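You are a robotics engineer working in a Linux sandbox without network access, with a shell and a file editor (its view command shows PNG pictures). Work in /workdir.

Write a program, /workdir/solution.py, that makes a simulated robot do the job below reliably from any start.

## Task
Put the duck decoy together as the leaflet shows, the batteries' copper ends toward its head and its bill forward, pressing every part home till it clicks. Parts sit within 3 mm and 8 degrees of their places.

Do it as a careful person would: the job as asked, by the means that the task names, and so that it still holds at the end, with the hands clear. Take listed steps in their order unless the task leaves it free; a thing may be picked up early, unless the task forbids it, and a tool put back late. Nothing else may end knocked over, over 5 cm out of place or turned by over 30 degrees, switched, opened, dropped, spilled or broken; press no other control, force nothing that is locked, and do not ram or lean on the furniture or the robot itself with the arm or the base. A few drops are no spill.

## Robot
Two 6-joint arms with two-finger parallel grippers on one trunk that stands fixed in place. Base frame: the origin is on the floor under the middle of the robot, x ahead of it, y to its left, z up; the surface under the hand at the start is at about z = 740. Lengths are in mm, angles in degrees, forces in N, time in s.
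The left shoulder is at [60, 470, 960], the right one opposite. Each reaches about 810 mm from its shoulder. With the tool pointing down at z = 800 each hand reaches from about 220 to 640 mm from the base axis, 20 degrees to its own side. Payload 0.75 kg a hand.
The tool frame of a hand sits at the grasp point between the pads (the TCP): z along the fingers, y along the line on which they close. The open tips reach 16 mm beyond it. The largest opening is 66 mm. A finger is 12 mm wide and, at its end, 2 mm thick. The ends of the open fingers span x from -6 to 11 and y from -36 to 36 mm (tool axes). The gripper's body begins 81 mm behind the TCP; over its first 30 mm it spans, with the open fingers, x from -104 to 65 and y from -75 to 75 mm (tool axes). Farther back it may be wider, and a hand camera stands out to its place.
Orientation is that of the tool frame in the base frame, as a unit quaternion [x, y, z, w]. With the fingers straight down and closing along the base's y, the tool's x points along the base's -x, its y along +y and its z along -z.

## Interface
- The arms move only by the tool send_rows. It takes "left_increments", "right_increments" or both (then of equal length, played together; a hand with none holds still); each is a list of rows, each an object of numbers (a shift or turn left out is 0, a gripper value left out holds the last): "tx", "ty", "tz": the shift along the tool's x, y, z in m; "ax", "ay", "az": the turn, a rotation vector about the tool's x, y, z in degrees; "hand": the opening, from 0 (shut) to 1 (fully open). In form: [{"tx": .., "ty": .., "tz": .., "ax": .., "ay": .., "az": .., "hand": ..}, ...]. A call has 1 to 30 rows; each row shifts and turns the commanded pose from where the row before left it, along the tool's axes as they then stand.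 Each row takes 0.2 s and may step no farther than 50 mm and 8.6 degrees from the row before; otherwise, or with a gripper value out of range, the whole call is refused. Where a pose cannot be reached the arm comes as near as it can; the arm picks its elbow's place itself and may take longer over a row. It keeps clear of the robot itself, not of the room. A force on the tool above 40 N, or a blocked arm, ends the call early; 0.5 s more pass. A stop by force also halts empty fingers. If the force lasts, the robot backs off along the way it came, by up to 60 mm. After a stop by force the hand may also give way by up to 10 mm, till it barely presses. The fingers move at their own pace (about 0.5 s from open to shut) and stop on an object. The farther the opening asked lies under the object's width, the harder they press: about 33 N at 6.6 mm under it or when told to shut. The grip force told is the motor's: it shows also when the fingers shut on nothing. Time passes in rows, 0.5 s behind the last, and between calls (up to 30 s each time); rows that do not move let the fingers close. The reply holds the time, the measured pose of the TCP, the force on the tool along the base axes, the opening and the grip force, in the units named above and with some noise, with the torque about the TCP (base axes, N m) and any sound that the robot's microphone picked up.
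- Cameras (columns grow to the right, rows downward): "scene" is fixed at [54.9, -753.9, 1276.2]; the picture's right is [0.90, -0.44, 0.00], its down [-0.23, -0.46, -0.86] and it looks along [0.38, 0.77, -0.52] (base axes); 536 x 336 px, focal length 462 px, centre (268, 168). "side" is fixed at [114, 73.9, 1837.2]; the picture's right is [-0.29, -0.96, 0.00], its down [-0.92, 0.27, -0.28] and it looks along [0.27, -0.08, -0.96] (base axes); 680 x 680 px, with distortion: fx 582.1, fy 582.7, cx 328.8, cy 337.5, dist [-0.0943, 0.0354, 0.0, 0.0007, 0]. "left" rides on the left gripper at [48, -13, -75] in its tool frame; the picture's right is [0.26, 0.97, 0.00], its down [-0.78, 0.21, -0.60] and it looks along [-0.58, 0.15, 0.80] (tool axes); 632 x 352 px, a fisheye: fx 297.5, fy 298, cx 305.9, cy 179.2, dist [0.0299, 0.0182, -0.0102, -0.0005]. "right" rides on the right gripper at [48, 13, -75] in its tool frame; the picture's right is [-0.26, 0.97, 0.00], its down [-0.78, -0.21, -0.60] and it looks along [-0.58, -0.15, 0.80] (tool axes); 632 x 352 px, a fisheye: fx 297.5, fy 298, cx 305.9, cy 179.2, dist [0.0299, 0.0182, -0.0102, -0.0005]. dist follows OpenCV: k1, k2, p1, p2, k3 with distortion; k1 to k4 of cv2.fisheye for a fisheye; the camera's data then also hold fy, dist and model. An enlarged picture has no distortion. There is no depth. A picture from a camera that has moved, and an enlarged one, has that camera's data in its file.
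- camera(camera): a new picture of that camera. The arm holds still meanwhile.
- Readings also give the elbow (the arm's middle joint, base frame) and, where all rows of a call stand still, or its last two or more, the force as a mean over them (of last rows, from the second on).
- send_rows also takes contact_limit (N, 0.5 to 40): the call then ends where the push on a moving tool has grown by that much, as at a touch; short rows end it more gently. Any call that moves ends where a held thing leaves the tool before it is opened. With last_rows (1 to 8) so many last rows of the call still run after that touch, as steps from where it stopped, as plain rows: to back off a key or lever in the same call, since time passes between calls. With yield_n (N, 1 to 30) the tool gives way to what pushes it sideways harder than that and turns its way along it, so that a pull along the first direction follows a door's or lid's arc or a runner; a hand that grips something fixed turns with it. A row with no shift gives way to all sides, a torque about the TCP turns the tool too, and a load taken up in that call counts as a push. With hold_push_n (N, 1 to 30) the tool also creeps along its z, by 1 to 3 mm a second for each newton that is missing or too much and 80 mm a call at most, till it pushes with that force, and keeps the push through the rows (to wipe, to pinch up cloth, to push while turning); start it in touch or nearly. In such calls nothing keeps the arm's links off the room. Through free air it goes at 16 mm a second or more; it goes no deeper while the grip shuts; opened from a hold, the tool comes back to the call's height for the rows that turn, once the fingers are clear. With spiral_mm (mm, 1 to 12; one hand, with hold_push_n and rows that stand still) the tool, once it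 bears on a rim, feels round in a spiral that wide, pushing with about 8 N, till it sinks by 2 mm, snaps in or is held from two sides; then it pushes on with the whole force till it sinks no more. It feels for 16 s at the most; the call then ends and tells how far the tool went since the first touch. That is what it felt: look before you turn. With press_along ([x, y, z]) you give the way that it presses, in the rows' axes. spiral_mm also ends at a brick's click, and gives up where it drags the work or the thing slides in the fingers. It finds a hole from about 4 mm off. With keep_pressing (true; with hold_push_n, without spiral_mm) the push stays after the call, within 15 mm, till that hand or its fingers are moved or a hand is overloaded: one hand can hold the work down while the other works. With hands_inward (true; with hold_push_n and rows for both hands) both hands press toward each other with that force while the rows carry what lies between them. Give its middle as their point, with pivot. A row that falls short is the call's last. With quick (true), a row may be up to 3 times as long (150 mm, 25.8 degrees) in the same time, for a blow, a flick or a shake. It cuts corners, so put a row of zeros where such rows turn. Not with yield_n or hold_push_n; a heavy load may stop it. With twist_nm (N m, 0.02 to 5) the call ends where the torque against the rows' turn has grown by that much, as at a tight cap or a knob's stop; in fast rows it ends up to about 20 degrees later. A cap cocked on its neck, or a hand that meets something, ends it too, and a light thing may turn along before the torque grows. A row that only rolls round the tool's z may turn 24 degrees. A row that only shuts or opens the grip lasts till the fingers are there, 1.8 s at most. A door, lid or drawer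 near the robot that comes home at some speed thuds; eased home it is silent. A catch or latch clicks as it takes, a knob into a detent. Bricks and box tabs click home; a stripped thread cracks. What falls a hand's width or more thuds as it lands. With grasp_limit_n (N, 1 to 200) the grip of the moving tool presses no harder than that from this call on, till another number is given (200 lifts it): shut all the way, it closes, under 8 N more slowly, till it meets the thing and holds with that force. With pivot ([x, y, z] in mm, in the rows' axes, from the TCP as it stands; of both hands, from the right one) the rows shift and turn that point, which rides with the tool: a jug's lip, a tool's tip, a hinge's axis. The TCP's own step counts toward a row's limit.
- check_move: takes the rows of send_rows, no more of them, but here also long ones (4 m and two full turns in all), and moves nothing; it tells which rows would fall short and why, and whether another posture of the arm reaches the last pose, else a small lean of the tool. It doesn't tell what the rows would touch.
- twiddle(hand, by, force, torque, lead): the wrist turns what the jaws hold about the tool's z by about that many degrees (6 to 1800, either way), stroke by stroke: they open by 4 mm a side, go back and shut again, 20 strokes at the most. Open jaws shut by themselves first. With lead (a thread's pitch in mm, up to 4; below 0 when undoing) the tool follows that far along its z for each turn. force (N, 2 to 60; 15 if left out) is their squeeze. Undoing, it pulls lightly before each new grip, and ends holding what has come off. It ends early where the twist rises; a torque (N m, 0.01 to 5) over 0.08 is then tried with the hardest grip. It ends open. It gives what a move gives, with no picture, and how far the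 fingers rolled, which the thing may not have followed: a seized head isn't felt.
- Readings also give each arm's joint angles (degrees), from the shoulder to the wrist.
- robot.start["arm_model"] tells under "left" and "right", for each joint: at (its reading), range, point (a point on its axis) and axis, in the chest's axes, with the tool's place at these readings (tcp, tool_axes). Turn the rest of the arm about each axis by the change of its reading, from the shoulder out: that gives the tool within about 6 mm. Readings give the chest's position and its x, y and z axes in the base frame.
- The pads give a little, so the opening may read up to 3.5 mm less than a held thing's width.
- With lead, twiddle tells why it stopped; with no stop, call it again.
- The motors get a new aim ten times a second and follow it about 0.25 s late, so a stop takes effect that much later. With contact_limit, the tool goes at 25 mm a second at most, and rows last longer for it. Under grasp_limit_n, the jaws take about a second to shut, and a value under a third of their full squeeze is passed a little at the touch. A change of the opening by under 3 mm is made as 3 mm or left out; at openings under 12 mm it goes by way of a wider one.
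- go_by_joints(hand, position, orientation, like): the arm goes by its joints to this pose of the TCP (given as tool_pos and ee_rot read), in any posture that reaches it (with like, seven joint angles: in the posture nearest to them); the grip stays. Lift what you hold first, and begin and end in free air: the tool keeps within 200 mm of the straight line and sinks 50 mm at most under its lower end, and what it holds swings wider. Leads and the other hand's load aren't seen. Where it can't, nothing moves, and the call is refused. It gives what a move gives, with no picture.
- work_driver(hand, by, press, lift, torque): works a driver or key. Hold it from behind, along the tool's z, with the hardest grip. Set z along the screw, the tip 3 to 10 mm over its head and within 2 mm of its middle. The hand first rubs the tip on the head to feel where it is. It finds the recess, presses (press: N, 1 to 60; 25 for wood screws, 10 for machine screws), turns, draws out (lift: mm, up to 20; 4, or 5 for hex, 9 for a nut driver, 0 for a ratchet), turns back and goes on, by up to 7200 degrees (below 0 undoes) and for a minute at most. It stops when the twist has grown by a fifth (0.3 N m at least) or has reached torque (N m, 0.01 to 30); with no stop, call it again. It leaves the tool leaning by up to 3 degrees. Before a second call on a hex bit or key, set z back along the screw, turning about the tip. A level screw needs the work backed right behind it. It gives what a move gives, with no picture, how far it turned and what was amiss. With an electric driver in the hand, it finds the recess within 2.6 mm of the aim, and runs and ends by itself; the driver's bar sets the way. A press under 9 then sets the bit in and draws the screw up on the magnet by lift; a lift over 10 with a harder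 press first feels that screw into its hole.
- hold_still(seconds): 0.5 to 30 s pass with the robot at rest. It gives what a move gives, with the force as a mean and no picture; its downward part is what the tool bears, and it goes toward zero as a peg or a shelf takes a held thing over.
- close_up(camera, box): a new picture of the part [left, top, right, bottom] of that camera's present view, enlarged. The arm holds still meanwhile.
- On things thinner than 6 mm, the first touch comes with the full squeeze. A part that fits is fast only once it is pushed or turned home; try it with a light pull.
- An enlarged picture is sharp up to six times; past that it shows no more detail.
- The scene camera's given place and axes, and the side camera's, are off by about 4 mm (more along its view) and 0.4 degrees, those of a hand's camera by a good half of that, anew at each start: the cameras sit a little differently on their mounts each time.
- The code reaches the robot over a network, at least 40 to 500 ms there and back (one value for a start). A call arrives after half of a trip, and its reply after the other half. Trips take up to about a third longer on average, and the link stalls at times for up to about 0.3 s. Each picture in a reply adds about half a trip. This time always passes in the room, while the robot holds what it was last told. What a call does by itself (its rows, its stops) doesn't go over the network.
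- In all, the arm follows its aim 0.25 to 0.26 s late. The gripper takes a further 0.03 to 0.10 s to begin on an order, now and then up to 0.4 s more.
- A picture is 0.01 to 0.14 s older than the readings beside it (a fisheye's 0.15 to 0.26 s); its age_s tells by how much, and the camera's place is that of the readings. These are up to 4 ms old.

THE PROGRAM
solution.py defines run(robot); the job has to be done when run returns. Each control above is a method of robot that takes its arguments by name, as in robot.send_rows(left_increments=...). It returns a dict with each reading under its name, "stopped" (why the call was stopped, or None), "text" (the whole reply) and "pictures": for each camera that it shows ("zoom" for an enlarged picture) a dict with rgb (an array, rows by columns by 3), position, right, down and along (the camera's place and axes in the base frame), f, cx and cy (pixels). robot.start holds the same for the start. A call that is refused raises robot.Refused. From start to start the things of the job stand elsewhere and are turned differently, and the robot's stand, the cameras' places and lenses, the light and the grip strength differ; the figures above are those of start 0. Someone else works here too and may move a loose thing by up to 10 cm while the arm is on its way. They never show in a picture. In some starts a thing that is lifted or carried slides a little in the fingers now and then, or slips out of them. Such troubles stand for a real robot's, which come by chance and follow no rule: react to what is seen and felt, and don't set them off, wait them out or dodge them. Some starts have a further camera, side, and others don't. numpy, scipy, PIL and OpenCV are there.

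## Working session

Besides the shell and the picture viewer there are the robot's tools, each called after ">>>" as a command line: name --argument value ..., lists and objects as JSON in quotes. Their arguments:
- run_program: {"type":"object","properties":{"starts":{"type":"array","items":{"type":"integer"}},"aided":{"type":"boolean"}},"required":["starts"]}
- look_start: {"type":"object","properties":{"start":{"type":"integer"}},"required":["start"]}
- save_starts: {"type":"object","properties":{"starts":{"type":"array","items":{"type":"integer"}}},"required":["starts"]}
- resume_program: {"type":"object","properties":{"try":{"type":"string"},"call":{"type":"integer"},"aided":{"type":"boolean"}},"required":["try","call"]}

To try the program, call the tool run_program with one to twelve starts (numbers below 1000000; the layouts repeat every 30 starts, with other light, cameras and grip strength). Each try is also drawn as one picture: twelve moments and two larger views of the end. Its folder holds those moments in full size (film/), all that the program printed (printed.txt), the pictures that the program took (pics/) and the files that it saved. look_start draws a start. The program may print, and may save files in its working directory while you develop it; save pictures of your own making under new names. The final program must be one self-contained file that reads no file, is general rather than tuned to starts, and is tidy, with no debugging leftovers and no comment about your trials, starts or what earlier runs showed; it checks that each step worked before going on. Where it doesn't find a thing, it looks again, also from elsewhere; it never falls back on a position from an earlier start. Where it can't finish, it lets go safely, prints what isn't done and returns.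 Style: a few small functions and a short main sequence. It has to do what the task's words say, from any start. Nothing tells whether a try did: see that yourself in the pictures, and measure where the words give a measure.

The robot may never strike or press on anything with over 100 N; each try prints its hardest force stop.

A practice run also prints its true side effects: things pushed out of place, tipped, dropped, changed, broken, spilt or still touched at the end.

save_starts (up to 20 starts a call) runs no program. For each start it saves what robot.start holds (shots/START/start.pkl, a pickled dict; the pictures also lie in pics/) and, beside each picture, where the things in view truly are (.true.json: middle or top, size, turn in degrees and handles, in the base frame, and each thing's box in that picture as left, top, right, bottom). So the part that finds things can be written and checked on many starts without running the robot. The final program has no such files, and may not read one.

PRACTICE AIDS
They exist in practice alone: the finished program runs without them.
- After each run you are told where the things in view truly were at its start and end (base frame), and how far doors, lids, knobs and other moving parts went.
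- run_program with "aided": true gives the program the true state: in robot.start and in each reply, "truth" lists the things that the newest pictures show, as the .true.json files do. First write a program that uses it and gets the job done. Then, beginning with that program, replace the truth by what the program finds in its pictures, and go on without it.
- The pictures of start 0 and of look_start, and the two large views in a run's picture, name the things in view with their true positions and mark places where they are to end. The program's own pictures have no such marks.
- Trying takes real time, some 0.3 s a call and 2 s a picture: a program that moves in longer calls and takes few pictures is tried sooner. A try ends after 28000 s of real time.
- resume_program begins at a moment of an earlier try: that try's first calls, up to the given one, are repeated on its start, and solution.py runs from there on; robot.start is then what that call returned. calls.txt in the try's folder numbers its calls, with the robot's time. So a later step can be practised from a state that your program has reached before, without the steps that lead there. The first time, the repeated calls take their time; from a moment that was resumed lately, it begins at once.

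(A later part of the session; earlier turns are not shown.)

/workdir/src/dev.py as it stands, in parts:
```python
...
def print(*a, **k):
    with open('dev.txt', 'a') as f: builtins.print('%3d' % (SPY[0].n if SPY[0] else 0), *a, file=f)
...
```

>>> run_program --starts '[0,1,3,4,6,7,10,11,12,15,22,29]'

```text
start 0: the program ran to its end; ended at 309 s after 118 calls; force stops 2, the hardest at 44 N; side effects: decoy cell2 is still touched; picture: runs/026_start0/film.png
truly, at the start (base frame, mm): decoy battery middle [491.0, -312.0, 753.0], turned -63.0 degrees; decoy battery middle [526.0, -184.0, 753.0], turned 171.0 degrees; remote receiver middle [406.0, 260.0, 747.0], turned 93.0 degrees; battery hatch middle [474.0, 384.0, 752.0], turned 102.0 degrees; duck head middle [422.0, -176.0, 759.0], turned 92.0 degrees; decoy wing middle [316.0, 240.0, 759.0], turned 0.0 degrees; decoy wing middle [316.0, -250.0, 759.0], turned -180.0 degrees
truly, at the end (base frame, mm): decoy battery middle [463.0, -5.0, 849.0], turned 0.0 degrees; decoy battery middle [412.0, -3.0, 908.0], turned 0.0 degrees; remote receiver middle [406.0, 260.0, 747.0], turned 93.0 degrees; battery hatch middle [474.0, 384.0, 752.0], turned 102.0 degrees; duck head middle [422.0, -176.0, 759.0], turned 92.0 degrees; decoy wing middle [316.0, 240.0, 759.0], turned 0.0 degrees; decoy wing middle [316.0, -250.0, 759.0], turned -180.0 degrees; duck decoy leaflet middle [697.0, -87.0, 873.0], turned -83.0 degrees; scrap tray middle [423.0, 633.0, 755.0], turned -90.0 degrees
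['battery', 'receiver', 'hatch', 'head', 'wing', 'wing']

start 1: the program ran to its end; ended at 818 s after 317 calls; force stops 0; side effects: none; picture: runs/026_start1/film.png
truly, at the start (base frame, mm): decoy battery middle [378.0, -117.0, 753.0], turned 44.0 degrees; decoy battery middle [670.0, -229.0, 753.0], turned -86.0 degrees; remote receiver middle [372.0, 288.0, 747.0], turned 45.0 degrees; battery hatch middle [512.0, 514.0, 752.0], turned -64.0 degrees; duck head middle [513.0, -221.0, 758.0], turned -58.0 degrees; decoy wing middle [266.0, 390.0, 759.0], turned 0.0 degrees; decoy wing middle [266.0, -100.0, 759.0], turned -180.0 degrees; duck decoy leaflet middle [662.0, 152.0, 873.0], turned -92.0 degrees; yellow fuse middle [313.0, -465.0, 762.0], turned 0.0 degrees; green fuse middle [353.0, -465.0, 762.0], turned 0.0 degrees; brown fuse middle [273.0, -465.0, 762.0], turned 0.0 degrees; orange fuse middle [393.0, -465.0, 762.0], turned 0.0 degrees; red fuse middle [433.0, -465.0, 762.0], turned 0.0 degrees
truly, at the end (base frame, mm): decoy battery middle [413.0, 145.0, 849.0], turned 0.0 degrees; remote receiver middle [316.0, 145.0, 844.0], turned 1.0 degrees; battery hatch middle [373.0, 145.0, 873.0], turned -180.0 degrees; duck head middle [504.0, 144.0, 892.0], turned -1.0 degrees; decoy wing middle [410.0, 327.0, 824.0], turned 0.0 degrees; decoy wing middle [423.0, -79.0, 746.0], turned 154.0 degrees; duck decoy leaflet middle [662.0, 152.0, 873.0], turned -92.0 degrees; brown fuse middle [273.0, -465.0, 762.0], turned 0.0 degrees; yellow fuse middle [313.0, -465.0, 762.0], turned 0.0 degrees; green fuse middle [353.0, -465.0, 762.0], turned 0.0 degrees; orange fuse middle [393.0, -465.0, 762.0], turned 0.0 degrees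; red fuse middle [433.0, -465.0, 762.0], turned 0.0 degrees; fuse block lid middle [500.0, -670.0, 767.0], turned -90.0 degrees; white fuse middle [473.0, -465.0, 762.0], turned 0.0 degrees; blue fuse middle [513.0, -465.0, 762.0], turned 0.0 degrees
['wing']

start 3: the program ran to its end; ended at 700 s after 301 calls; force stops 0; side effects: none; picture: runs/026_start3/film.png
truly, at the start (base frame, mm): decoy battery middle [492.0, -397.0, 753.0], turned 21.0 degrees; decoy battery middle [476.0, -280.0, 753.0], turned 156.0 degrees; remote receiver middle [489.0, 236.0, 747.0], turned -126.0 degrees; battery hatch middle [539.0, 55.0, 752.0], turned -109.0 degrees; duck head middle [427.0, -489.0, 759.0], turned -78.0 degrees; decoy wing middle [316.0, 140.0, 759.0], turned 0.0 degrees; decoy wing middle [316.0, -350.0, 759.0], turned 180.0 degrees; yellow fuse middle [363.0, -715.0, 762.0], turned 0.0 degrees; brown fuse middle [323.0, -715.0, 762.0], turned 0.0 degrees; green fuse middle [403.0, -715.0, 762.0], turned 0.0 degrees; orange fuse middle [443.0, -715.0, 762.0], turned 0.0 degrees; red fuse middle [483.0, -715.0, 762.0], turned 0.0 degrees; white fuse middle [523.0, -715.0, 762.0], turned 0.0 degrees
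truly, at the end (base frame, mm): decoy battery middle [411.0, -105.0, 849.0], turned 0.0 degrees; decoy battery middle [463.0, -105.0, 849.0], turned 0.0 degrees; remote receiver middle [366.0, -105.0, 844.0], turned 179.0 degrees; battery hatch middle [423.0, -105.0, 873.0], turned 180.0 degrees; duck head middle [554.0, -104.0, 893.0], turned 1.0 degrees; decoy wing middle [460.0, 77.0, 824.0], turned 0.0 degrees; decoy wing middle [460.0, -287.0, 824.0], turned 0.0 degrees; duck decoy leaflet middle [727.0, -105.0, 873.0], turned -90.0 degrees; scrap tray middle [423.0, 533.0, 755.0], turned -90.0 degrees
[]

start 4: the program ran to its end; ended at 679 s after 305 calls; force stops 0; side effects: none; picture: runs/026_start4/film.png
truly, at the start (base frame, mm): decoy battery middle [404.0, -386.0, 753.0], turned -72.0 degrees; decoy battery middle [658.0, -395.0, 753.0], turned 173.0 degrees; remote receiver middle [459.0, 99.0, 747.0], turned -11.0 degrees; battery hatch middle [442.0, 298.0, 752.0], turned 59.0 degrees; duck head middle [506.0, -373.0, 756.0], turned 133.0 degrees; decoy wing middle [316.0, 190.0, 759.0], turned 0.0 degrees; decoy wing middle [316.0, -300.0, 759.0], turned 180.0 degrees; scrap tray middle [423.0, 583.0, 755.0], turned -90.0 degrees; brown fuse middle [323.0, -665.0, 762.0], turned 0.0 degrees; yellow fuse middle [363.0, -665.0, 762.0], turned 0.0 degrees; green fuse middle [403.0, -665.0, 762.0], turned 0.0 degrees; orange fuse middle [443.0, -665.0, 762.0], turned 0.0 degrees; chipped propeller middle [688.0, 515.0, 757.0], turned -90.0 degrees; red fuse middle [483.0, -665.0, 762.0], turned 0.0 degrees; white fuse middle [523.0, -665.0, 762.0], turned 0.0 degrees; blue fuse middle [563.0, -665.0, 762.0], turned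 0.0 degrees
truly, at the end (base frame, mm): decoy battery middle [411.0, -55.0, 849.0], turned 0.0 degrees; decoy battery middle [463.0, -55.0, 849.0], turned 0.0 degrees; remote receiver middle [366.0, -55.0, 844.0], turned 180.0 degrees; battery hatch middle [423.0, -55.0, 873.0], turned 0.0 degrees; duck head middle [554.0, -53.0, 892.0], turned 2.0 degrees; decoy wing middle [460.0, 127.0, 824.0], turned 0.0 degrees; decoy wing middle [476.0, -247.0, 746.0], turned -160.0 degrees; duck decoy leaflet middle [703.0, 9.0, 873.0], turned -85.0 degrees; scrap tray middle [423.0, 583.0, 755.0], turned -90.0 degrees; red fuse middle [483.0, -665.0, 762.0], turned 0.0 degrees; white fuse middle [523.0, -665.0, 762.0], turned 0.0 degrees; orange fuse middle [443.0, -665.0, 762.0], turned 0.0 degrees; blue fuse middle [563.0, -665.0, 762.0], turned 0.0 degrees; green fuse middle [403.0, -665.0, 762.0], turned 0.0 degrees
['wing']

start 6: the program ran to its end; ended at 977 s after 433 calls; force stops 0; side effects: none; picture: runs/026_start6/film.png
truly, at the start (base frame, mm): decoy battery middle [480.0, -230.0, 753.0], turned -135.0 degrees; decoy battery middle [407.0, -306.0, 753.0], turned 170.0 degrees; remote receiver middle [506.0, 205.0, 747.0], turned -143.0 degrees; battery hatch middle [480.0, 323.0, 752.0], turned -116.0 degrees; duck head middle [473.0, -66.0, 759.0], turned -29.0 degrees; decoy wing middle [316.0, 340.0, 759.0], turned 0.0 degrees; decoy wing middle [316.0, -150.0, 759.0], turned 180.0 degrees; yellow fuse middle [363.0, -515.0, 762.0], turned 0.0 degrees; brown fuse middle [323.0, -515.0, 762.0], turned 0.0 degrees; green fuse middle [403.0, -515.0, 762.0], turned 0.0 degrees; orange fuse middle [443.0, -515.0, 762.0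], turned 0.0 degrees; red fuse middle [483.0, -515.0, 762.0], turned 0.0 degrees; white fuse middle [523.0, -515.0, 762.0], turned 0.0 degrees
truly, at the end (base frame, mm): decoy battery middle [463.0, 95.0, 849.0], turned 0.0 degrees; decoy battery middle [411.0, 95.0, 849.0], turned 0.0 degrees; remote receiver middle [366.0, 95.0, 844.0], turned 0.0 degrees; battery hatch middle [423.0, 95.0, 873.0], turned -180.0 degrees; duck head middle [555.0, 95.0, 892.0], turned -1.0 degrees; decoy wing middle [460.0, 277.0, 824.0], turned 0.0 degrees; decoy wing middle [460.0, -87.0, 824.0], turned 0.0 degrees; duck decoy leaflet middle [698.0, 164.0, 873.0], turned -89.0 degrees; scrap tray middle [423.0, 733.0, 755.0], turned -90.0 degrees
[]

start 7: the program ran to its end; ended at 806 s after 352 calls; force stops 0; side effects: none; picture: runs/026_start7/film.png
truly, at the start (base frame, mm): decoy battery middle [352.0, -177.0, 753.0], turned 52.0 degrees; decoy battery middle [597.0, -403.0, 753.0], turned 68.0 degrees; remote receiver middle [397.0, 303.0, 747.0], turned -10.0 degrees; battery hatch middle [411.0, 168.0, 752.0], turned -33.0 degrees; duck head middle [377.0, -336.0, 759.0], turned 21.0 degrees; decoy wing middle [266.0, 240.0, 759.0], turned 0.0 degrees; decoy wing middle [266.0, -250.0, 759.0], turned -180.0 degrees; duck decoy leaflet middle [627.0, 78.0, 873.0], turned -84.0 degrees
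truly, at the end (base frame, mm): decoy battery middle [361.0, -5.0, 849.0], turned 0.0 degrees; decoy battery middle [413.0, -5.0, 849.0], turned 0.0 degrees; remote receiver middle [316.0, -5.0, 844.0], turned -179.0 degrees; battery hatch middle [373.0, -5.0, 873.0], turned 0.0 degrees; duck head middle [505.0, -4.0, 891.0], turned 1.0 degrees; decoy wing middle [410.0, 177.0, 824.0], turned 0.0 degrees; decoy wing middle [410.0, -187.0, 824.0], turned 0.0 degrees; duck decoy leaflet middle [635.0, 78.0, 873.0], turned -86.0 degrees; scrap tray middle [373.0, 633.0, 755.0], turned -90.0 degrees
[]

start 10: the program ran to its end; ended at 1031 s after 414 calls; force stops 0; side effects: none; picture: runs/026_start10/film.png
truly, at the start (base frame, mm): decoy battery middle [689.0, -205.0, 753.0], turned -32.0 degrees; decoy battery middle [432.0, -179.0, 753.0], turned -60.0 degrees; remote receiver middle [454.0, 217.0, 747.0], turned 111.0 degrees; battery hatch middle [480.0, 395.0, 752.0], turned -34.0 degrees; duck head middle [440.0, -69.0, 759.0], turned 89.0 degrees; decoy wing middle [316.0, 340.0, 759.0], turned 0.0 degrees; decoy wing middle [316.0, -150.0, 759.0], turned -180.0 degrees; duck decoy leaflet middle [695.0, 85.0, 873.0], turned -82.0 degrees
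truly, at the end (base frame, mm): decoy battery middle [411.0, 95.0, 849.0], turned 0.0 degrees; decoy battery middle [463.0, 95.0, 849.0], turned 0.0 degrees; remote receiver middle [366.0, 95.0, 844.0], turned -180.0 degrees; battery hatch middle [423.0, 95.0, 873.0], turned 0.0 degrees; duck head middle [555.0, 97.0, 891.0], turned 2.0 degrees; decoy wing middle [460.0, 277.0, 824.0], turned 0.0 degrees; decoy wing middle [460.0, -87.0, 824.0], turned 0.0 degrees; duck decoy leaflet middle [695.0, 85.0, 873.0], turned -82.0 degrees; scrap tray middle [423.0, 733.0, 755.0], turned -90.0 degrees
[]

start 11: the program ran to its end; ended at 860 s after 344 calls; force stops 0; side effects: none; picture: runs/026_start11/film.png
truly, at the start (base frame, mm): decoy battery middle [588.0, -109.0, 753.0], turned -115.0 degrees; decoy battery middle [418.0, -200.0, 753.0], turned 119.0 degrees; remote receiver middle [466.0, 261.0, 747.0], turned 160.0 degrees; battery hatch middle [398.0, 491.0, 752.0], turned 80.0 degrees; duck head middle [426.0, -74.0, 759.0], turned -134.0 degrees; decoy wing middle [266.0, 390.0, 759.0], turned 0.0 degrees; decoy wing middle [266.0, -100.0, 759.0], turned 180.0 degrees; duck decoy leaflet middle [642.0, 184.0, 873.0], turned -86.0 degrees; yellow fuse middle [313.0, -465.0, 762.0], turned 0.0 degrees; green fuse middle [353.0, -465.0, 762.0], turned 0.0 degrees; brown fuse middle [273.0, -465.0, 762.0], turned 0.0 degrees; orange fuse middle [393.0, -465.0, 762.0], turned 0.0 degrees; red fuse middle [433.0, -465.0, 762.0], turned 0.0 degrees; white fuse middle [473.0, -465.0, 762.0], turned 0.0 degrees; blue fuse middle [513.0, -465.0, 762.0], turned 0.0 degrees
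truly, at the end (base frame, mm): decoy battery middle [361.0, 145.0, 849.0], turned 0.0 degrees; decoy battery middle [413.0, 145.0, 849.0], turned 1.0 degrees; remote receiver middle [316.0, 145.0, 844.0], turned 0.0 degrees; battery hatch middle [373.0, 145.0, 873.0], turned -180.0 degrees; duck head middle [506.0, 143.0, 891.0], turned -3.0 degrees; decoy wing middle [410.0, 327.0, 824.0], turned 0.0 degrees; decoy wing middle [410.0, -37.0, 824.0], turned 0.0 degrees; duck decoy leaflet middle [642.0, 184.0, 873.0], turned -86.0 degrees; scrap tray middle [373.0, 783.0, 755.0], turned -90.0 degrees
[]

start 12: the program ran to its end; ended at 547 s after 196 calls; force stops 0; side effects: none; picture: runs/026_start12/film.png
truly, at the start (base frame, mm): decoy battery middle [554.0, -208.0, 753.0], turned -10.0 degrees; decoy battery middle [381.0, 23.0, 753.0], turned 99.0 degrees; remote receiver middle [391.0, 135.0, 747.0], turned -61.0 degrees; battery hatch middle [604.0, 374.0, 752.0], turned 150.0 degrees; duck head middle [657.0, -252.0, 759.0], turned 25.0 degrees; decoy wing middle [416.0, 340.0, 759.0], turned 0.0 degrees; decoy wing middle [416.0, -150.0, 759.0], turned -180.0 degrees
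truly, at the end (base frame, mm): decoy battery middle [523.0, 265.0, 753.0], turned -71.0 degrees; decoy battery middle [381.0, 23.0, 753.0], turned 99.0 degrees; remote receiver middle [391.0, 135.0, 747.0], turned -61.0 degrees; battery hatch middle [604.0, 374.0, 752.0], turned 150.0 degrees; duck head middle [655.0, -253.0, 759.0], turned 33.0 degrees; decoy wing middle [416.0, 340.0, 759.0], turned 0.0 degrees; decoy wing middle [416.0, -151.0, 759.0], turned 179.0 degrees; duck decoy leaflet middle [827.0, 95.0, 873.0], turned -90.0 degrees; brown fuse middle [423.0, -515.0, 762.0], turned 0.0 degrees; yellow fuse middle [463.0, -515.0, 762.0], turned 0.0 degrees; green fuse middle [503.0, -515.0, 762.0], turned 0.0 degrees; orange fuse middle [543.0, -515.0, 762.0], turned 0.0 degrees
['battery', 'battery', 'receiver', 'hatch', 'head', 'wing', 'wing']

start 15: the program ran to its end; ended at 1057 s after 335 calls; force stops 0; side effects: none; picture: runs/026_start15/film.png
truly, at the start (base frame, mm): decoy battery middle [445.0, -464.0, 753.0], turned 82.0 degrees; decoy battery middle [690.0, -505.0, 753.0], turned -39.0 degrees; remote receiver middle [534.0, 255.0, 747.0], turned 95.0 degrees; battery hatch middle [455.0, 143.0, 752.0], turned 10.0 degrees; duck head middle [428.0, -318.0, 759.0], turned 72.0 degrees; decoy wing middle [316.0, 90.0, 759.0], turned 0.0 degrees; decoy wing middle [316.0, -400.0, 759.0], turned 180.0 degrees; duck decoy leaflet middle [678.0, -108.0, 873.0], turned -82.0 degrees
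truly, at the end (base frame, mm): decoy battery middle [463.0, -155.0, 849.0], turned 0.0 degrees; decoy battery middle [411.0, -155.0, 849.0], turned 0.0 degrees; remote receiver middle [366.0, -155.0, 846.0], turned -179.0 degrees; battery hatch middle [423.0, -155.0, 873.0], turned 0.0 degrees; duck head middle [506.0, -161.0, 896.0], turned -165.0 degrees; decoy wing middle [316.0, 90.0, 759.0], turned 0.0 degrees; decoy wing middle [316.0, -400.0, 759.0], turned 180.0 degrees; brown fuse middle [323.0, -765.0, 762.0], turned 0.0 degrees; yellow fuse middle [363.0, -765.0, 762.0], turned 0.0 degrees; green fuse middle [403.0, -765.0, 762.0], turned 0.0 degrees; orange fuse middle [443.0, -765.0, 762.0], turned 0.0 degrees; red fuse middle [483.0, -765.0, 762.0], turned 0.0 degrees; scrap tray middle [423.0, 483.0, 755.0], turned -90.0 degrees; white fuse middle [523.0, -765.0, 762.0], turned 0.0 degrees; blue fuse middle [563.0, -765.0, 762.0], turned 0.0 degrees
['head', 'wing', 'wing']

start 22: the program ran to its end; ended at 980 s after 373 calls; force stops 1, the hardest at 40 N; side effects: none; picture: runs/026_start22/film.png
truly, at the start (base frame, mm): decoy battery middle [670.0, -449.0, 753.0], turned -77.0 degrees; decoy battery middle [455.0, -165.0, 753.0], turned 174.0 degrees; remote receiver middle [584.0, 237.0, 747.0], turned -170.0 degrees; battery hatch middle [510.0, 80.0, 752.0], turned 153.0 degrees; duck head middle [500.0, -405.0, 759.0], turned -179.0 degrees; decoy wing middle [366.0, 190.0, 759.0], turned 0.0 degrees; decoy wing middle [366.0, -300.0, 759.0], turned -180.0 degrees; duck decoy leaflet middle [750.0, 4.0, 873.0], turned -86.0 degrees
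truly, at the end (base frame, mm): decoy battery middle [461.0, -55.0, 849.0], turned 0.0 degrees; decoy battery middle [513.0, -55.0, 849.0], turned 0.0 degrees; remote receiver middle [416.0, -55.0, 844.0], turned 0.0 degrees; battery hatch middle [473.0, -55.0, 873.0], turned -180.0 degrees; duck head middle [604.0, -53.0, 893.0], turned 2.0 degrees; decoy wing middle [366.0, 190.0, 759.0], turned 0.0 degrees; decoy wing middle [366.0, -300.0, 759.0], turned -180.0 degrees; duck decoy leaflet middle [750.0, 4.0, 873.0], turned -86.0 degrees; scrap tray middle [473.0, 583.0, 755.0], turned -90.0 degrees
['head', 'wing', 'wing']

start 29: the program ran to its end; ended at 836 s after 362 calls; force stops 0; side effects: none; picture: runs/026_start29/film.png
truly, at the start (base frame, mm): decoy battery middle [395.0, -127.0, 753.0], turned 167.0 degrees; decoy battery middle [576.0, -238.0, 753.0], turned 179.0 degrees; remote receiver middle [354.0, 429.0, 747.0], turned 48.0 degrees; battery hatch middle [449.0, 196.0, 752.0], turned -14.0 degrees; duck head middle [489.0, -273.0, 767.0], turned -158.0 degrees; decoy wing middle [266.0, 290.0, 759.0], turned 0.0 degrees; decoy wing middle [266.0, -200.0, 759.0], turned -180.0 degrees; yellow fuse middle [313.0, -565.0, 762.0], turned 0.0 degrees; green fuse middle [353.0, -565.0, 762.0], turned 0.0 degrees; brown fuse middle [273.0, -565.0, 762.0], turned 0.0 degrees; orange fuse middle [393.0, -565.0, 762.0], turned 0.0 degrees; fuse block lid middle [500.0, -770.0, 767.0], turned -90.0 degrees; red fuse middle [433.0, -565.0, 762.0], turned 0.0 degrees; white fuse middle [473.0, -565.0, 762.0], turned 0.0 degrees; blue fuse middle [513.0, -565.0, 762.0], turned 0.0 degrees; duck decoy leaflet middle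 [668.0, 17.0, 873.0], turned -90.0 degrees
truly, at the end (base frame, mm): decoy battery middle [413.0, 45.0, 849.0], turned 0.0 degrees; decoy battery middle [361.0, 45.0, 849.0], turned 0.0 degrees; remote receiver middle [316.0, 45.0, 846.0], turned 1.0 degrees; battery hatch middle [373.0, 45.0, 873.0], turned 0.0 degrees; duck head middle [503.0, 48.0, 893.0], turned 2.0 degrees; decoy wing middle [410.0, 227.0, 824.0], turned 0.0 degrees; decoy wing middle [410.0, -137.0, 824.0], turned 0.0 degrees; duck decoy leaflet middle [668.0, 17.0, 873.0], turned -90.0 degrees; scrap tray middle [373.0, 683.0, 755.0], turned -90.0 degrees
[]
```

```bash
cd /workdir/w; cat > sm.py <<'E'
import sys,glob,re
for d in sorted(glob.glob('/workdir/runs/%s_start*'%sys.argv[1]),key=lambda d:int(d.split('start')[1])):
    out=[];last=''
    try: L=open(d+'/dev.txt').read().split('\n')
    except: continue
    for l in L:
        m=re.match(r' *(\d+) (.*)',l)
        if not m: continue
        n,t=m.groups();s=t.strip()
        if s.startswith('STATE s'): out.append('\n  %s:'%s[6:8]+n)
        elif re.match(r'(battery|receiver|hatch|head|wing) \d',t): out.append('P')
        elif s.startswith('felt'): out.append('f')
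        elif s.startswith('press') and s.split()[1]!='0': last=s.split()[1]
        elif s.startswith('survey') and len(out)>0 and out[-1][0]!='V' and any('s0' in o for o in out): out.append('V'+n)
        elif s.startswith('**') and 'snap' in s: out.append('snap>%s'%last);last=''
        elif s.startswith('**') and 'None stopped' not in s: out.append(s[3:12]+n)
        elif s.startswith('cannot'): out.append('cannot'+n)
        elif t.startswith(('the ','no ','not ','there')): out.append('[%s %s]'%(n,re.sub(r'the |was stopped: stopped in row \d+ \(\w+ hand\)','',s)[:38]))
        elif s.startswith('calls'): out.append('\n  '+s)
    T=' '.join(out).replace('\n  ',' | ')
    print(d.split('/')[-1],T)
E
python3 sm.py 026
```

```text
026_start0  | s0:63 P snap>  | s1:82 P snap>38 [102 right arm : force on tool passed its l] pop None 103 P [117 right arm : force on tool passed its l] [118 no hand can take battery to its seat] [118 no hand can take battery to its seat] [118 no hand can take battery to its seat] [118 no hand can take battery to its seat] [118 no hand can take battery to its seat] [118 no hand can take battery to its seat]  | calls 118 real 396 s robot 308.5
026_start1  | s0:69 P P snap>  | s1:111 P P snap>8  | s2:148 P P P snap>14 f  | s3:195 P snap>20  | s4:219 P P f snap>32  | s5:262 P snap>14  | s6:285 P f P V317 [317 no hand can take wing to its seat] [317 no hand can take wing to its seat] [317 no hand can take wing to its seat] [317 no hand can take wing to its seat] [317 no hand can take wing to its seat] [317 no hand can take wing to its seat]  | calls 317 real 858 s robot 817.3
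026_start3  | s0:67 P snap>  | s1:88 P [95 fingers did not close on battery] V99 P snap>8  | s2:120 P P snap>8  | s3:163 P snap>20  | s4:187 P P f snap>38  | s5:231 P f snap>20  | s6:255 P P f snap>26  | calls 301 real 772 s robot 699.7
026_start4  | s0:58 P P snap>  | s1:93 P snap>8  | s2:118 P P snap>14  | s3:158 P V164 P snap>20  | s4:187 P P P f snap>32  | s5:233 P f snap>38  | s6:254 P P f thud None296 P V303 [305 no hand can take wing to its seat] [305 no hand can take wing to its seat] [305 no hand can take wing to its seat] [305 no hand can take wing to its seat] [305 no hand can take wing to its seat]  | calls 305 real 740 s robot 678.6
026_start6  | s0:79 P [88 right arm : held thing left tool; comm] V93 P P snap>  | s1:127 P cannot139 P P snap>8  | s2:169 P P cannot198 P P cannot218 P P P f snap>38  | s3:270 P snap>8  | s4:294 P P f snap>32  | s5:336 P snap>38 f  | s6:359 P P P snap>8  | calls 433 real 1016 s robot 976.9
026_start7  | s0:71 P snap>  | s1:93 P snap>8  | s2:117 P P P snap>14  | s3:169 P f snap>20  | s4:190 P f P P snap>20  | s5:258 P f snap>8  | s6:278 P P P P P f snap>14  | calls 352 real 873 s robot 805.5
026_start10  | s0:69 P P snap>8  | s1:108 P V115 P P snap>14  | s2:160 P P P snap>8  | s3:212 P f snap>32  | s4:242 P [254 right arm : held thing left tool; comm] V259 P P [287 left arm : held thing left tool; comma] V292 P f snap>14  | s5:314 P snap>20 f  | s6:336 P P P snap>14  | calls 414 real 1040 s robot 1030.2
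026_start11  | s0:70 P P snap>8  | s1:108 P P snap>8  | s2:149 P P P snap>32  | s3:202 P snap>20  | s4:224 P f snap>26  | s5:250 P snap>20  | s6:274 P P P snap>14  | calls 344 real 885 s robot 859.2
026_start12  | s0:65 P thud stop75 [75 right arm : held thing left tool; comm] V80 P P V106 P P [136 left arm : held thing left tool; comma] V143 P [154 fingers did not close on battery] V160 P P  | calls 196 real 649 s robot 546.8
026_start15  | s0:73 P V78 P thud stop87 [87 right arm : held thing left tool; comm] V92 P snap>8  | s1:118 P snap>8  | s2:140 P P P snap>14 f pop None 194  | s3:197 P f f P snap>14  | s4:242 P f P V269 [335 not in sight: head] [335 no hand can take head to its seat] [335 no hand can take head to its seat] [335 no hand can take head to its seat] [335 no hand can take head to its seat] [335 no hand can take head to its seat] [335 no hand can take head to its seat]  | calls 335 real 1100 s robot 1056.2
026_start22  | s0:64 P P snap>  | s1:100 P snap>8  | s2:119 P P P P snap>14  | s3:187 P f P [230 left arm : force on tool passed its li] P f snap>26  | s4:251 P P f P V306 [373 not in sight: head] [373 no hand can take head to its seat] [373 no hand can take head to its seat] [373 no hand can take head to its seat] [373 no hand can take head to its seat] [373 no hand can take head to its seat]  | calls 373 real 1044 s robot 979.5
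026_start29  | s0:64 P P snap>14  | s1:106 P P snap>8  | s2:147 P V153 P cannot166 P P P f snap>26 pop None 214  | s3:217 P f snap>32  | s4:240 P P f snap>32  | s5:289 P snap>14  | s6:312 P P [345 there is no free way for right arm] P f snap>20  | calls 362 real 937 s robot 835.5
```

```bash
cd /workdir/runs; cat > ../w/lg.sh <<'E'
#!/bin/bash
# lg.sh try from to
awk -v a=$2 -v b=$3 '$1+0>=a && $1+0<=b && $1 ~ /^[0-9]+$/' /workdir/runs/$1/dev.txt | grep -v -E "${4:-settle}" | sed -E 's/ +/ /g; s/stopped in row [0-9]+ \((left|right) hand\): //; s/\[ /[/g' | cut -c1-${W:-150}
E
chmod +x ../w/lg.sh; L=../w/lg.sh; $L 026_start0 90 104; echo; $L 026_start15 184 197; echo; $L 026_start29 199 217
```

```text
 90 in hand [0. 0.9 -2. 0.6 0.3 0.4] 0.93 147 slid [0. 0.9 -2. 0.3 0.3 0.4] 0.92 147
 92 in hand [0. 0.1 0. -0. 0. -0.1] 0.75 147 slid [0. 0.1 0.1 0.6 0.1 -0.3] 0.76 146
 92 duck [0.4 0.5 -0.2 -0. 0.1 -0. ] 0.98 344
 93 above [0.1 -0.8 -2. -0. 0.1 -0.1] F [0.3 1.2 -0.3]
 94 in 18 [-0.1 0.3 -0.2 0.2 0.1 0. ] F [1.2 1.5 1. ] 25.1 0
 95 in 0 [0.3 0.3 0.2 0.1 0.2 -0.1] F [-1.2 -0.6 5. ] 25.1 0
 96 press 8 [-0.4 -0.1 -2.3 -0. 0.2 -0.1] F [0.5 0.9 7. ] 24.8 1
 97 press 14 [-0.1 -0.4 -4. -0. 0.2 -0.1] F [1.7 2.4 13.3] 24.1 1
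 98 press 20 [1. -0.2 -6. 0.2 -0.2 -0.3] F [3. 5.4 16.7] 23.6 1
 99 press 26 [1. -0.2 -6. 0.2 -0.2 -0.3] F [5.2 5.8 21.9] 23.6 1
100 press 32 [1. -0.2 -6. 0.2 -0.2 -0.3] F [5.9 7.1 28.6] 23.6 1
101 press 38 [1.1 -0.2 -6. 0.3 -0.2 -0.3] F [6.6 8.7 35.3] 23.6 1
102 ** snap the force on the tool passed its limit []
102 the right arm was stopped: the force on the tool passed its limit at 40 N (the readings are from after the stop); the commanded pose is now the me
103 ** pop None []
103 battery 24 [('right', 24, [-12, 0, -17, 0, 0, 0])] from right [0.3 0. -1. ]
104 in hand [-1.1 0. -6.1 -0.1 -0. -0.4] 0.74 149 slid [-1. 0. -6.2 0.5 -0. -0.5] 0.76 149

185 at grasp [-0.7 -0.1 -0.3 0. -0. -0.4]
186 width 24.8 26 [-0.3 0.1 -0.4 -0.2 -0.2 -0.4]
188 in hand [-0.4 0.5 0.6 -0.7 0.2 -0.1] 1.00 77 slid [-0.4 0.5 0.6 -0.7 0.2 -0.1] 1.00 77
190 in hand [0.7 0.2 0.2 0.1 0.2 -0. ] 1.00 78 slid [0.9 0.2 -0. 0.5 0.8 0.2] 1.00 80
190 duck [-0.6 -0.4 -0.2 -0. -0.2 0. ] 0.93 167
191 above [0.3 0.6 -0.9 -0.2 0.1 -0.3] F [-0.1 1. 1. ]
192 in 5 [1.1 1.2 3. -0. -0. 0. ] F [-1.5 -1.6 15.2] 24.8 0
193 ** snap it sank and bears again, or is held fro [[-0.7, -0.9, -8.1]]
193 felt [0.5 0.4 0.2 0.1 -1.2 -0.1] F [-1. -0.8 -4.3] 24.8 1
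194 ** pop None []
194 press 0 [1.2 0.7 2.9 0.2 -0.5 0. ] F [-2.7 -2.6 -2.6] 24.8 3
197 look receiver [-0.1 -1. -3. -1.3 1. 1.1] 0.97 194
197 STATE s3 call 197 time 578.9 real 661
197 hatch 21 [('left', 47, [0, 0, 0, 0, 0, 180])] from left [0.1 -0.7 -0.7]

199 at grasp [0.5 0.2 1. -0.3 -0.4 0.3]
200 width 24.9 26 [-0. 0.6 0.6 -0.1 -0.2 0.4]
202 in hand [-0.8 0.4 1.5 -0. 0.3 -0.1] 1.00 74 slid [-0.9 0.4 1.7 -0. 0.4 -0.1] 1.00 75
204 in hand [0.2 0. -0.1 -0. 0.3 -0. ] 0.81 74 slid [0.8 -0.2 -1.2 0. 0.8 0. ] 0.97 77
204 duck [-0. -0.4 -0.1 -0. 0.1 -0.1] 0.95 163
206 above [0. 0.6 -0.9 0.2 -0.1 0.3] F [-2.2 4.8 -1.1]
207 in 5 [-0.5 -0.9 3.7 -0.3 0. 0.2] F [-0.8 1.3 11.4] 24.9 0
208 ** None it sank and bears again, or is held from [[1.2, 0.6, -7.5]]
208 felt [0.6 -0.2 1.3 -0.4 0. 0. ] F [-2.9 3.8 7.4] 24.9 0
209 press 8 [0.4 -0.2 1.5 -0.2 -0.2 0.5] F [-1.9 2.2 3.2] 24.9 1
210 press 14 [0.5 -0.1 1.3 -0.2 -0.2 0.4] F [1.4 -2.9 8. ] 24.9 1
211 press 20 [0.5 0.1 1.2 -0. -0.1 0.4] F [1.5 -1.8 12.6] 24.9 1
212 press 26 [0.4 0.4 1.1 -0. -0.1 0.4] F [0.2 -0.5 15.5] 24.9 1
213 ** snap None []
213 press 32 [0.5 0.4 0.1 -0.1 0. 0.5] F [4.4 -5.5 20.8] 24.9 2
214 ** pop None []
214 press 0 [1.2 -0.1 3.4 -0. 0. 0.5] F [-3.4 4.3 -2.2] 24.9 2
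217 look receiver [-0.7 0.6 -2.1 -0.4 0.8 0.5] 1.00 193
217 STATE s3 call 217 time 524.9 real 654
217 hatch 12 [('left', 47, [0, 0, 0, 0, 0, 0])] from left [-0.2 -0.7 -0.7]
```

```bash
cd /workdir/runs; for s in 1 3 4 6 7 10 11 22 29 15; do echo "== $s"; sed -n '/STATE s4/,/STATE s5/p' 026_start$s/dev.txt | grep -E ' in [0-9]|felt|press|look head' | tac | awk '{print} / in 10/{exit}' | tac | sed -E 's/ +/ /g; s/\[ /[/g' | awk '{ if ($2=="look") print "   ",$0; else { gsub(/[][]/,""); o=($2=="felt")?0:1; printf "%s%s h%s(%s,%s,%s)F%s; ", $2,(o?$3:""),$(5+o),$(6+o),$(7+o),$(8+o),$(12+o)} }' | cut -c1-420; done
```

```text
== 1
in10 h3.1(-0.1,-0.5,-0.2)F4.7; felt h6.6(-0.6,-0.5,0.2)F1.6; press8 h6.1(-0.1,-0.1,0.1)F5.8; press14 h5.7(0.1,0.1,0.1)F6.9; press20 h4.9(0.3,0.,0.1)F12.; press26 h4.1(0.7,-0.,-0.1)F14.4; press32 h3.5(0.8,-0.2,-0.1)F18.3; press38 h0.3(1.3,-0.2,-0.)F22.2; press0 h0.6(1.1,-0.4,-0.1)F-9.9;     262 look head [1.1 0.1 -0.3 0.8 -0.7 -2.3] 0.61 187
== 3
in10 h2.9(-0.4,0.2,0.1)F4.3; felt h5.9(-2.7,-0.8,0.1)F2.2; press8 h6.2(-0.3,0.,0.3)F3.1; press14 h6.2(0.2,-0.1,0.1)F5.2; press20 h6.(-0.,-0.3,0.)F8.2; press26 h4.8(0.3,0.1,0.1)F11.9; press32 h4.1(0.2,-0.2,0.2)F17.3; press38 h1.6(0.3,-0.1,0.2)F18.6; press44 h1.1(0.5,-0.,0.3)F23.4; press0 h0.9(0.5,-0.3,-0.4)F-11.4;     231 look head [1.4 -0.3 1. -0.9 -0.5 1.1] 0.72 282
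== 4
in10 h3.8(-0.4,-0.4,0.3)F3.3; felt h4.(-3.8,-1.9,0.3)F2.9; press8 h3.9(-0.4,0.1,-0.)F4.9; press14 h4.(-0.2,-0.1,0.1)F9.1; press20 h4.(-0.1,-0.1,0.1)F10.6; press26 h3.5(-0.,-0.3,-0.1)F15.3; press32 h1.2(0.3,0.,0.3)F15.6; press38 h-0.6(0.3,0.,0.4)F21.2; press0 h-0.6(0.6,-0.5,-0.2)F-10.;     233 look head [0.6 -1.8 2.1 -0.8 -0.7 2.6] 0.75 295
== 6
in10 h3.4(-0.2,-0.4,0.2)F3.2; felt h5.3(-0.5,-0.3,-0.4)F7.1; press8 h5.6(-0.5,0.1,-0.3)F5.6; press14 h5.6(-0.3,-0.2,0.)F10.1; press20 h6.(-0.2,-0.,0.)F11.9; press26 h5.6(0.,0.2,0.2)F16.2; press32 h4.2(0.3,0.1,0.2)F15.4; press38 h2.6(0.4,-0.2,0.3)F20.3; press0 h1.9(0.8,-0.2,-0.2)F-12.7;     336 look head [-0.3 -1.1 0.6 -1. 0. -1.4] 0.72 297
== 7
in10 h2.6(0.,-0.7,0.5)F2.4; felt h5.2(2.6,-1.3,-0.5)F-0.2; press8 h5.6(0.3,-0.3,0.2)F4.1; press14 h5.4(0.1,-0.3,0.2)F7.8; press0 h5.8(-0.2,-0.3,0.3)F-3.8;     220 look head [2.9 -0.9 0.7 3.1 5.6 2. ] 0.70 234
in0 h5.9(0.1,0.1,0.1)F3.9; press8 h4.3(0.,0.2,-0.2)F14.9; press14 h3.8(0.1,0.2,-0.2)F16.; press0 h4.2(-0.2,0.,-0.1)F2.2;     240 look head [-0. -2.7 0.9 0.3 0.1 -2.1] 0.67 266
in0 h5.3(-0.2,-0.6,-0.2)F11.; press8 h4.9(-0.2,-0.6,-0.3)F9.6; press14 h4.6(-0.3,-0.5,-0.2)F14.9; press20 h3.3(-0.5,-0.4,-0.1)F19.3; press26 h-0.(-0.6,-0.2,0.1)F23.4; press0 h0.8(-0.6,0.5,0.2)F-0.3;     258 look head [-0. -1. 0.3 0. 1.1 1.4] 0.59 268
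== 10
in10 h2.7(-0.3,0.,-0.)F4.5; felt h4.9(-1.5,-1.3,-0.9)F11.5; press8 h4.7(-0.3,0.5,0.5)F15.3; press14 h3.4(0.2,0.4,0.4)F15.2; press20 h1.8(0.4,0.1,0.5)F17.9; press0 h1.6(0.5,0.2,0.2)F2.;     314 look head [-0.9 0.7 -0.2 -1.4 1.4 1.8] 0.73 325
== 11
in10 h3.(-0.4,-0.3,-0.3)F2.3; felt h4.(-1.3,-0.2,-1.4)F14.4; press8 h3.1(0.2,-0.3,-0.8)F14.8; press14 h2.9(0.3,-0.3,-0.8)F19.8; press20 h2.8(0.3,-0.3,-0.7)F19.7; press26 h2.2(0.5,-0.3,-0.6)F23.8; press32 h-0.7(1.,-0.2,-0.3)F24.3; press0 h-0.3(0.9,-0.3,-0.5)F0.5;     250 look head [-1.4 3.8 1.9 1.4 2.8 -2.2] 0.74 305
== 22
in10 h2.6(-0.2,-0.1,0.)F2.1; felt h4.(-2.3,-0.9,0.3)F-4.2; press8 h4.3(0.3,0.,0.5)F-0.2; press14 h4.3(0.2,-0.1,0.3)F8.8; press20 h4.3(0.,-0.1,0.2)F11.2; press26 h4.3(0.1,0.,0.3)F16.; press32 h4.2(0.2,-0.2,0.1)F18.5; press38 h4.1(0.3,-0.,0.1)F23.5; press44 h3.5(0.4,-0.3,0.3)F22.7; press0 h1.9(1.2,-0.9,-0.4)F-15.3;     303 look head [-0.3 -1.3 1.1 -3.9 2.1 1.7] 0.55 252
== 29
in10 h4.(-0.2,-0.6,0.1)F2.7; felt h6.7(-2.4,-0.2,-0.)F0.8; press8 h6.2(-0.1,0.3,-0.3)F5.8; press14 h6.(-0.,0.1,-0.1)F8.8; press20 h5.4(0.,-0.1,-0.)F11.5; press26 h4.6(0.4,-0.1,0.1)F15.; press32 h4.2(0.4,-0.1,0.2)F18.9; press38 h0.7(1.1,-0.3,0.3)F21.2; press0 h1.(1.,-0.4,0.3)F-8.9;     289 look head [1.7 2.5 -0.6 -2.7 -2.1 0.2] 0.53 216
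== 15
in10 h2.9(0.2,-0.3,0.2)F3.4; felt h6.7(1.3,0.2,0.5)F4.5; press8 h6.6(-0.1,-0.2,0.3)F7.6; press14 h6.(-0.3,-0.2,0.3)F9.4; press0 h6.9(-0.5,-0.4,0.2)F-5.;     267 look head [1.5 -2.6 -0.6 -2.8 -2.3 -0.8] 0.54 228
```

```bash
cd /workdir/runs; L=../w/lg.sh; W=175 $L 026_start1 285 317 'settle|survey|no hand'; echo; W=175 $L 026_start4 254 303 'settle|survey|no hand'; echo;  W=175 $L 026_start7 278 352 'settle|survey|no hand|in hand|duck|width|at grasp'
```

```text
285 look wing [-1.1 -0.1 -0.4 -0.2 -0.3 -0.4] 0.99 148
285 STATE s6 call 285 time 723.2 real 782
285 wing 54 [('right', 15, [37, -76, -42, 90, 0, -156]), ('right', 15, [37, -76, -42, 156, 0, -90]), ('right', 15, [37, -73, -42, 180, -1, 0])] from right [0. 0.2 -1. ]
289 look wing [-2.8 0.2 5. 2.2 0.8 0.9] 0.93 166
291 at grasp [1.8 3.3 1.2 0.1 -0.1 -0. ]
292 width 14.4 15 [2.2 4.3 1.6 0.6 -0.2 -0.2]
294 in hand [0.7 1.8 -0.6 0.9 0.1 0.7] 0.98 44 slid [0.7 1.8 -0.6 0.5 -0.1 0.5] 1.00 44
298 in hand [-0.1 0.2 0. -0. 0.1 -0. ] 0.96 45 slid [-0.3 0.2 0.4 0.1 0.2 0.2] 0.96 45
298 duck [0.1 -0.3 -0.1 0. 0. -0.1] 0.93 68
303 above [0.2 0.2 1.1 0.3 -0.3 -0.2] F [1.6 1.8 -0.2]
304 in 11 [-1.3 -2.6 -3.8 -0.3 0.6 -0.4] F [-1.7 -7.5 2.5] 14.4 0
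305 ** None it sank and bears again, or is held fro [[2.5, 18.0, 4.3]]
305 felt [1.9 4.3 -0.1 -2.2 1.2 -3. ] F [-3.3 -3.5 3.2] 14.4 0
306 press 0 [2.1 4.2 -0.5 -0. 0.1 -0. ] F [-3.8 -1. -1.6] 14.4 0
308 wing 37 [('right', 15, [37, -76, -42, 156, 0, -90]), ('right', 15, [37, -73, -42, 180, -1, 0])] from right [-0. 0.3 -1. ]
313 look wing [-15.1 8.1 0.4 -1.5 -33.3 -0.7] 0.53 178
317 blob wing [75.3 -206.2 -112. ] 0.99 148
317 Traceback (most recent call last):
317 calls 317 real 858 s robot 817.3

254 look wing [-0.2 -1.3 0.6 -0.3 -0.8 -0.5] 1.00 154
254 STATE s6 call 254 time 574.1 real 642
254 wing 55 [('right', 15, [36, -76, -42, 23, 0, -178]), ('right', 15, [36, -76, -42, 143, -2, -110]), ('right', 15, [36, -73, -42, 180, -2, 0])] from right [-0. -0.1 -1. ]
259 look wing [0.6 -1.6 6.3 3. -2.4 -0.4] 0.99 158
261 at grasp [0. 1.3 -0.3 0.2 -0. -0.4]
262 width 14.6 15 [0.1 1.4 -0.4 0.2 -0.1 -0.4]
264 in hand [0.2 -0.4 -0.9 1.5 0.3 -0.1] 0.96 50 slid [0.2 -0.4 -0.9 1. 0.3 -0. ] 0.98 50
266 in hand [-0. -0. -0. 0. -0.1 -0.1] 0.98 52 slid [0.1 -0. -0.2 0.5 -0.1 -0.4] 1.00 52
266 duck [0.6 -0. 0.5 -0.1 -0.1 -0. ] 0.94 81
271 above [-0.3 0.8 0.3 0.2 0. -0.1] F [3.6 2.9 -1.3]
272 in 11 [0.3 -2.2 -0.1 -0.2 0.1 -0.2] F [-4.3 -3.9 0.2] 14.6 0
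273 in 0 [-1. -2.2 -0.4 -0. 0.1 -0.8] F [-2.4 -3.8 -1.9] 14.6 0
274 press 0 [-0.7 -1.5 -0.7 0.1 -0.2 -0.1] F [1.9 3.3 -1. ] 14.6 3
276 wing 36 [('right', 15, [36, -76, -42, 143, -2, -110]), ('right', 15, [36, -73, -42, 180, -2, 0])] from right [-0.5 0.3 -0.8]
279 look wing [-0.1 0.5 0.5 4.8 0.9 -0.5] 0.93 168
281 at grasp [0.7 0.3 1. 0.4 -0.4 0. ]
282 width 14.8 15 [0.3 0.6 1.2 0.5 -0.2 0.2]
284 in hand [0.4 -0.9 0.2 0.3 -0.3 -0.2] 1.00 66 slid [0.4 -0.9 0.3 0.2 -0.3 -0.2] 1.00 66
287 in hand [-0.1 0.3 0.1 0.1 -0. -0. ] 0.96 67 slid [-0.4 0. 1.1 0.4 -0.9 -0.3] 0.99 68
287 duck [0.2 -0.6 0. -0. -0. -0.1] 0.90 71
291 above [-0.3 -1.2 -0.7 -0.1 0.3 -0.5] F [-1.8 -0.9 1.7]
292 in 11 [0.1 -3.2 -1.5 -0.2 0.3 -0.8] F [-2. -3.4 1.6] 14.8 0
293 ** None it sank and bears again, or is held fro [[-0.4, 9.8, 0.7]]
293 felt [1.8 -2.4 -0.6 -0.6 0.7 -3. ] F [0. 0.1 2.7] 14.8 0
294 press 0 [2.2 -3. -0.4 0.4 0.1 -0. ] F [-4.9 -0.2 0.1] 14.8 3
296 ** thud None []
296 wing 17 [('right', 15, [36, -73, -42, 180, -2, 0])] from right [-0.2 0.3 -0.9]
301 look wing [27.1 -4.6 -0.1 -0. 36. -2.2] 0.55 91
303 blob wing [58.2 -162.7 -112. ] 0.97 124

278 look wing [1.5 1. 1.5 0.1 0.2 -0.5] 0.99 152
278 STATE s6 call 278 time 652.6 real 733
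278 wing 57 [('right', 15, [38, -75, -42, 47, 0, -174]), ('right', 15, [38, -75, -42, 127, 1, -127]), ('right', 15, [38, -72, -42, 180, 1, 0])] from right [-0.3 -0. -1. ]
283 look wing [-1.7 -1.5 4.8 2.1 0.6 0.3] 0.92 131
293 above [-0.8 1. -0.2 0.2 0. 0.2] F [0.7 -1.2 -2.5]
294 in 11 [-0.7 -0.9 -1.1 0.2 0.1 -0.3] F [-3. -4.9 -0.3] 13.7 0
295 in 0 [-0.2 0.3 -1.2 -0.2 0.3 -0.1] F [-3. -4.3 -1.3] 13.7 0
296 press 0 [0. 1.8 -1.4 0.2 0.2 0.1] F [1.9 3. -0.7] 13.7 2
298 wing 36 [('right', 15, [38, -75, -42, 127, 1, -127]), ('right', 15, [38, -72, -42, 180, 1, 0])] from right [-0. 0.3 -1. ]
301 look wing [-0.6 -2. 0.6 4.6 -9.7 -0.1] 0.96 165
315 above [-1.4 0.8 -1.1 0.4 0.7 0. ] F [1. 2.3 -3.8]
316 in 11 [0.8 -0.7 0.9 0. 0.2 -0.1] F [-1. -3.6 1.6] 14.8 0
317 in 0 [1.8 -1.2 0.4 0.3 0.5 -0.3] F [1.9 -3.5 2. ] 14.8 0
318 press 0 [1.9 -0.6 0.6 0.1 0.4 0. ] F [1.9 0.2 -0.4] 14.8 2
320 wing 16 [('right', 15, [38, -72, -42, 180, 1, 0])] from right [-0.5 0.3 -0.8]
324 look wing [-0.5 -0.5 0. 1.7 -35.3 0.2] 0.73 130
324 wing 16 [('right', 15, [38, -72, -42, 180, 1, 0])] from right [0.1 0.3 -1. ]
327 look wing [-0.3 0.2 -0.1 4.4 23. 0.1] 0.97 188
327 wing 16 [('right', 15, [38, -72, -42, 180, 1, 0])] from right [-0.3 0.4 -0.9]
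330 look wing [-0.5 -0.1 0.4 -0.1 0. -0. ] 0.96 176
345 above [-0.1 -0.5 -0.2 -0.1 0.2 -0.2] F [0.6 -0.7 1.3]
346 in 11 [1.2 -3.3 -0.5 0.5 0.6 -1.1] F [-2.8 -6.9 3.7] 15.2 0
347 ** None it sank and bears again, or is held fro [[0.0, 13.8, 0.5]]
347 felt [1.9 -0. -0.4 -0.7 0.6 -1.7] F [-3. -1.6 3.7] 14.8 0
348 ** snap None []
348 press 8 [2.6 1.9 -0.2 0.5 0.3 -0.6] F [-10.2 -15.2 1.1] 14.8 3
349 press 0 [2.7 1.7 -0.3 0.5 0.2 -0.5] F [-9.8 -8.5 1.4] 14.8 3
352 look wing [-0.6 -0.8 -0.6 -0.7 -2.8 0.9] 0.94 124
352 calls 352 real 873 s robot 805.5
```

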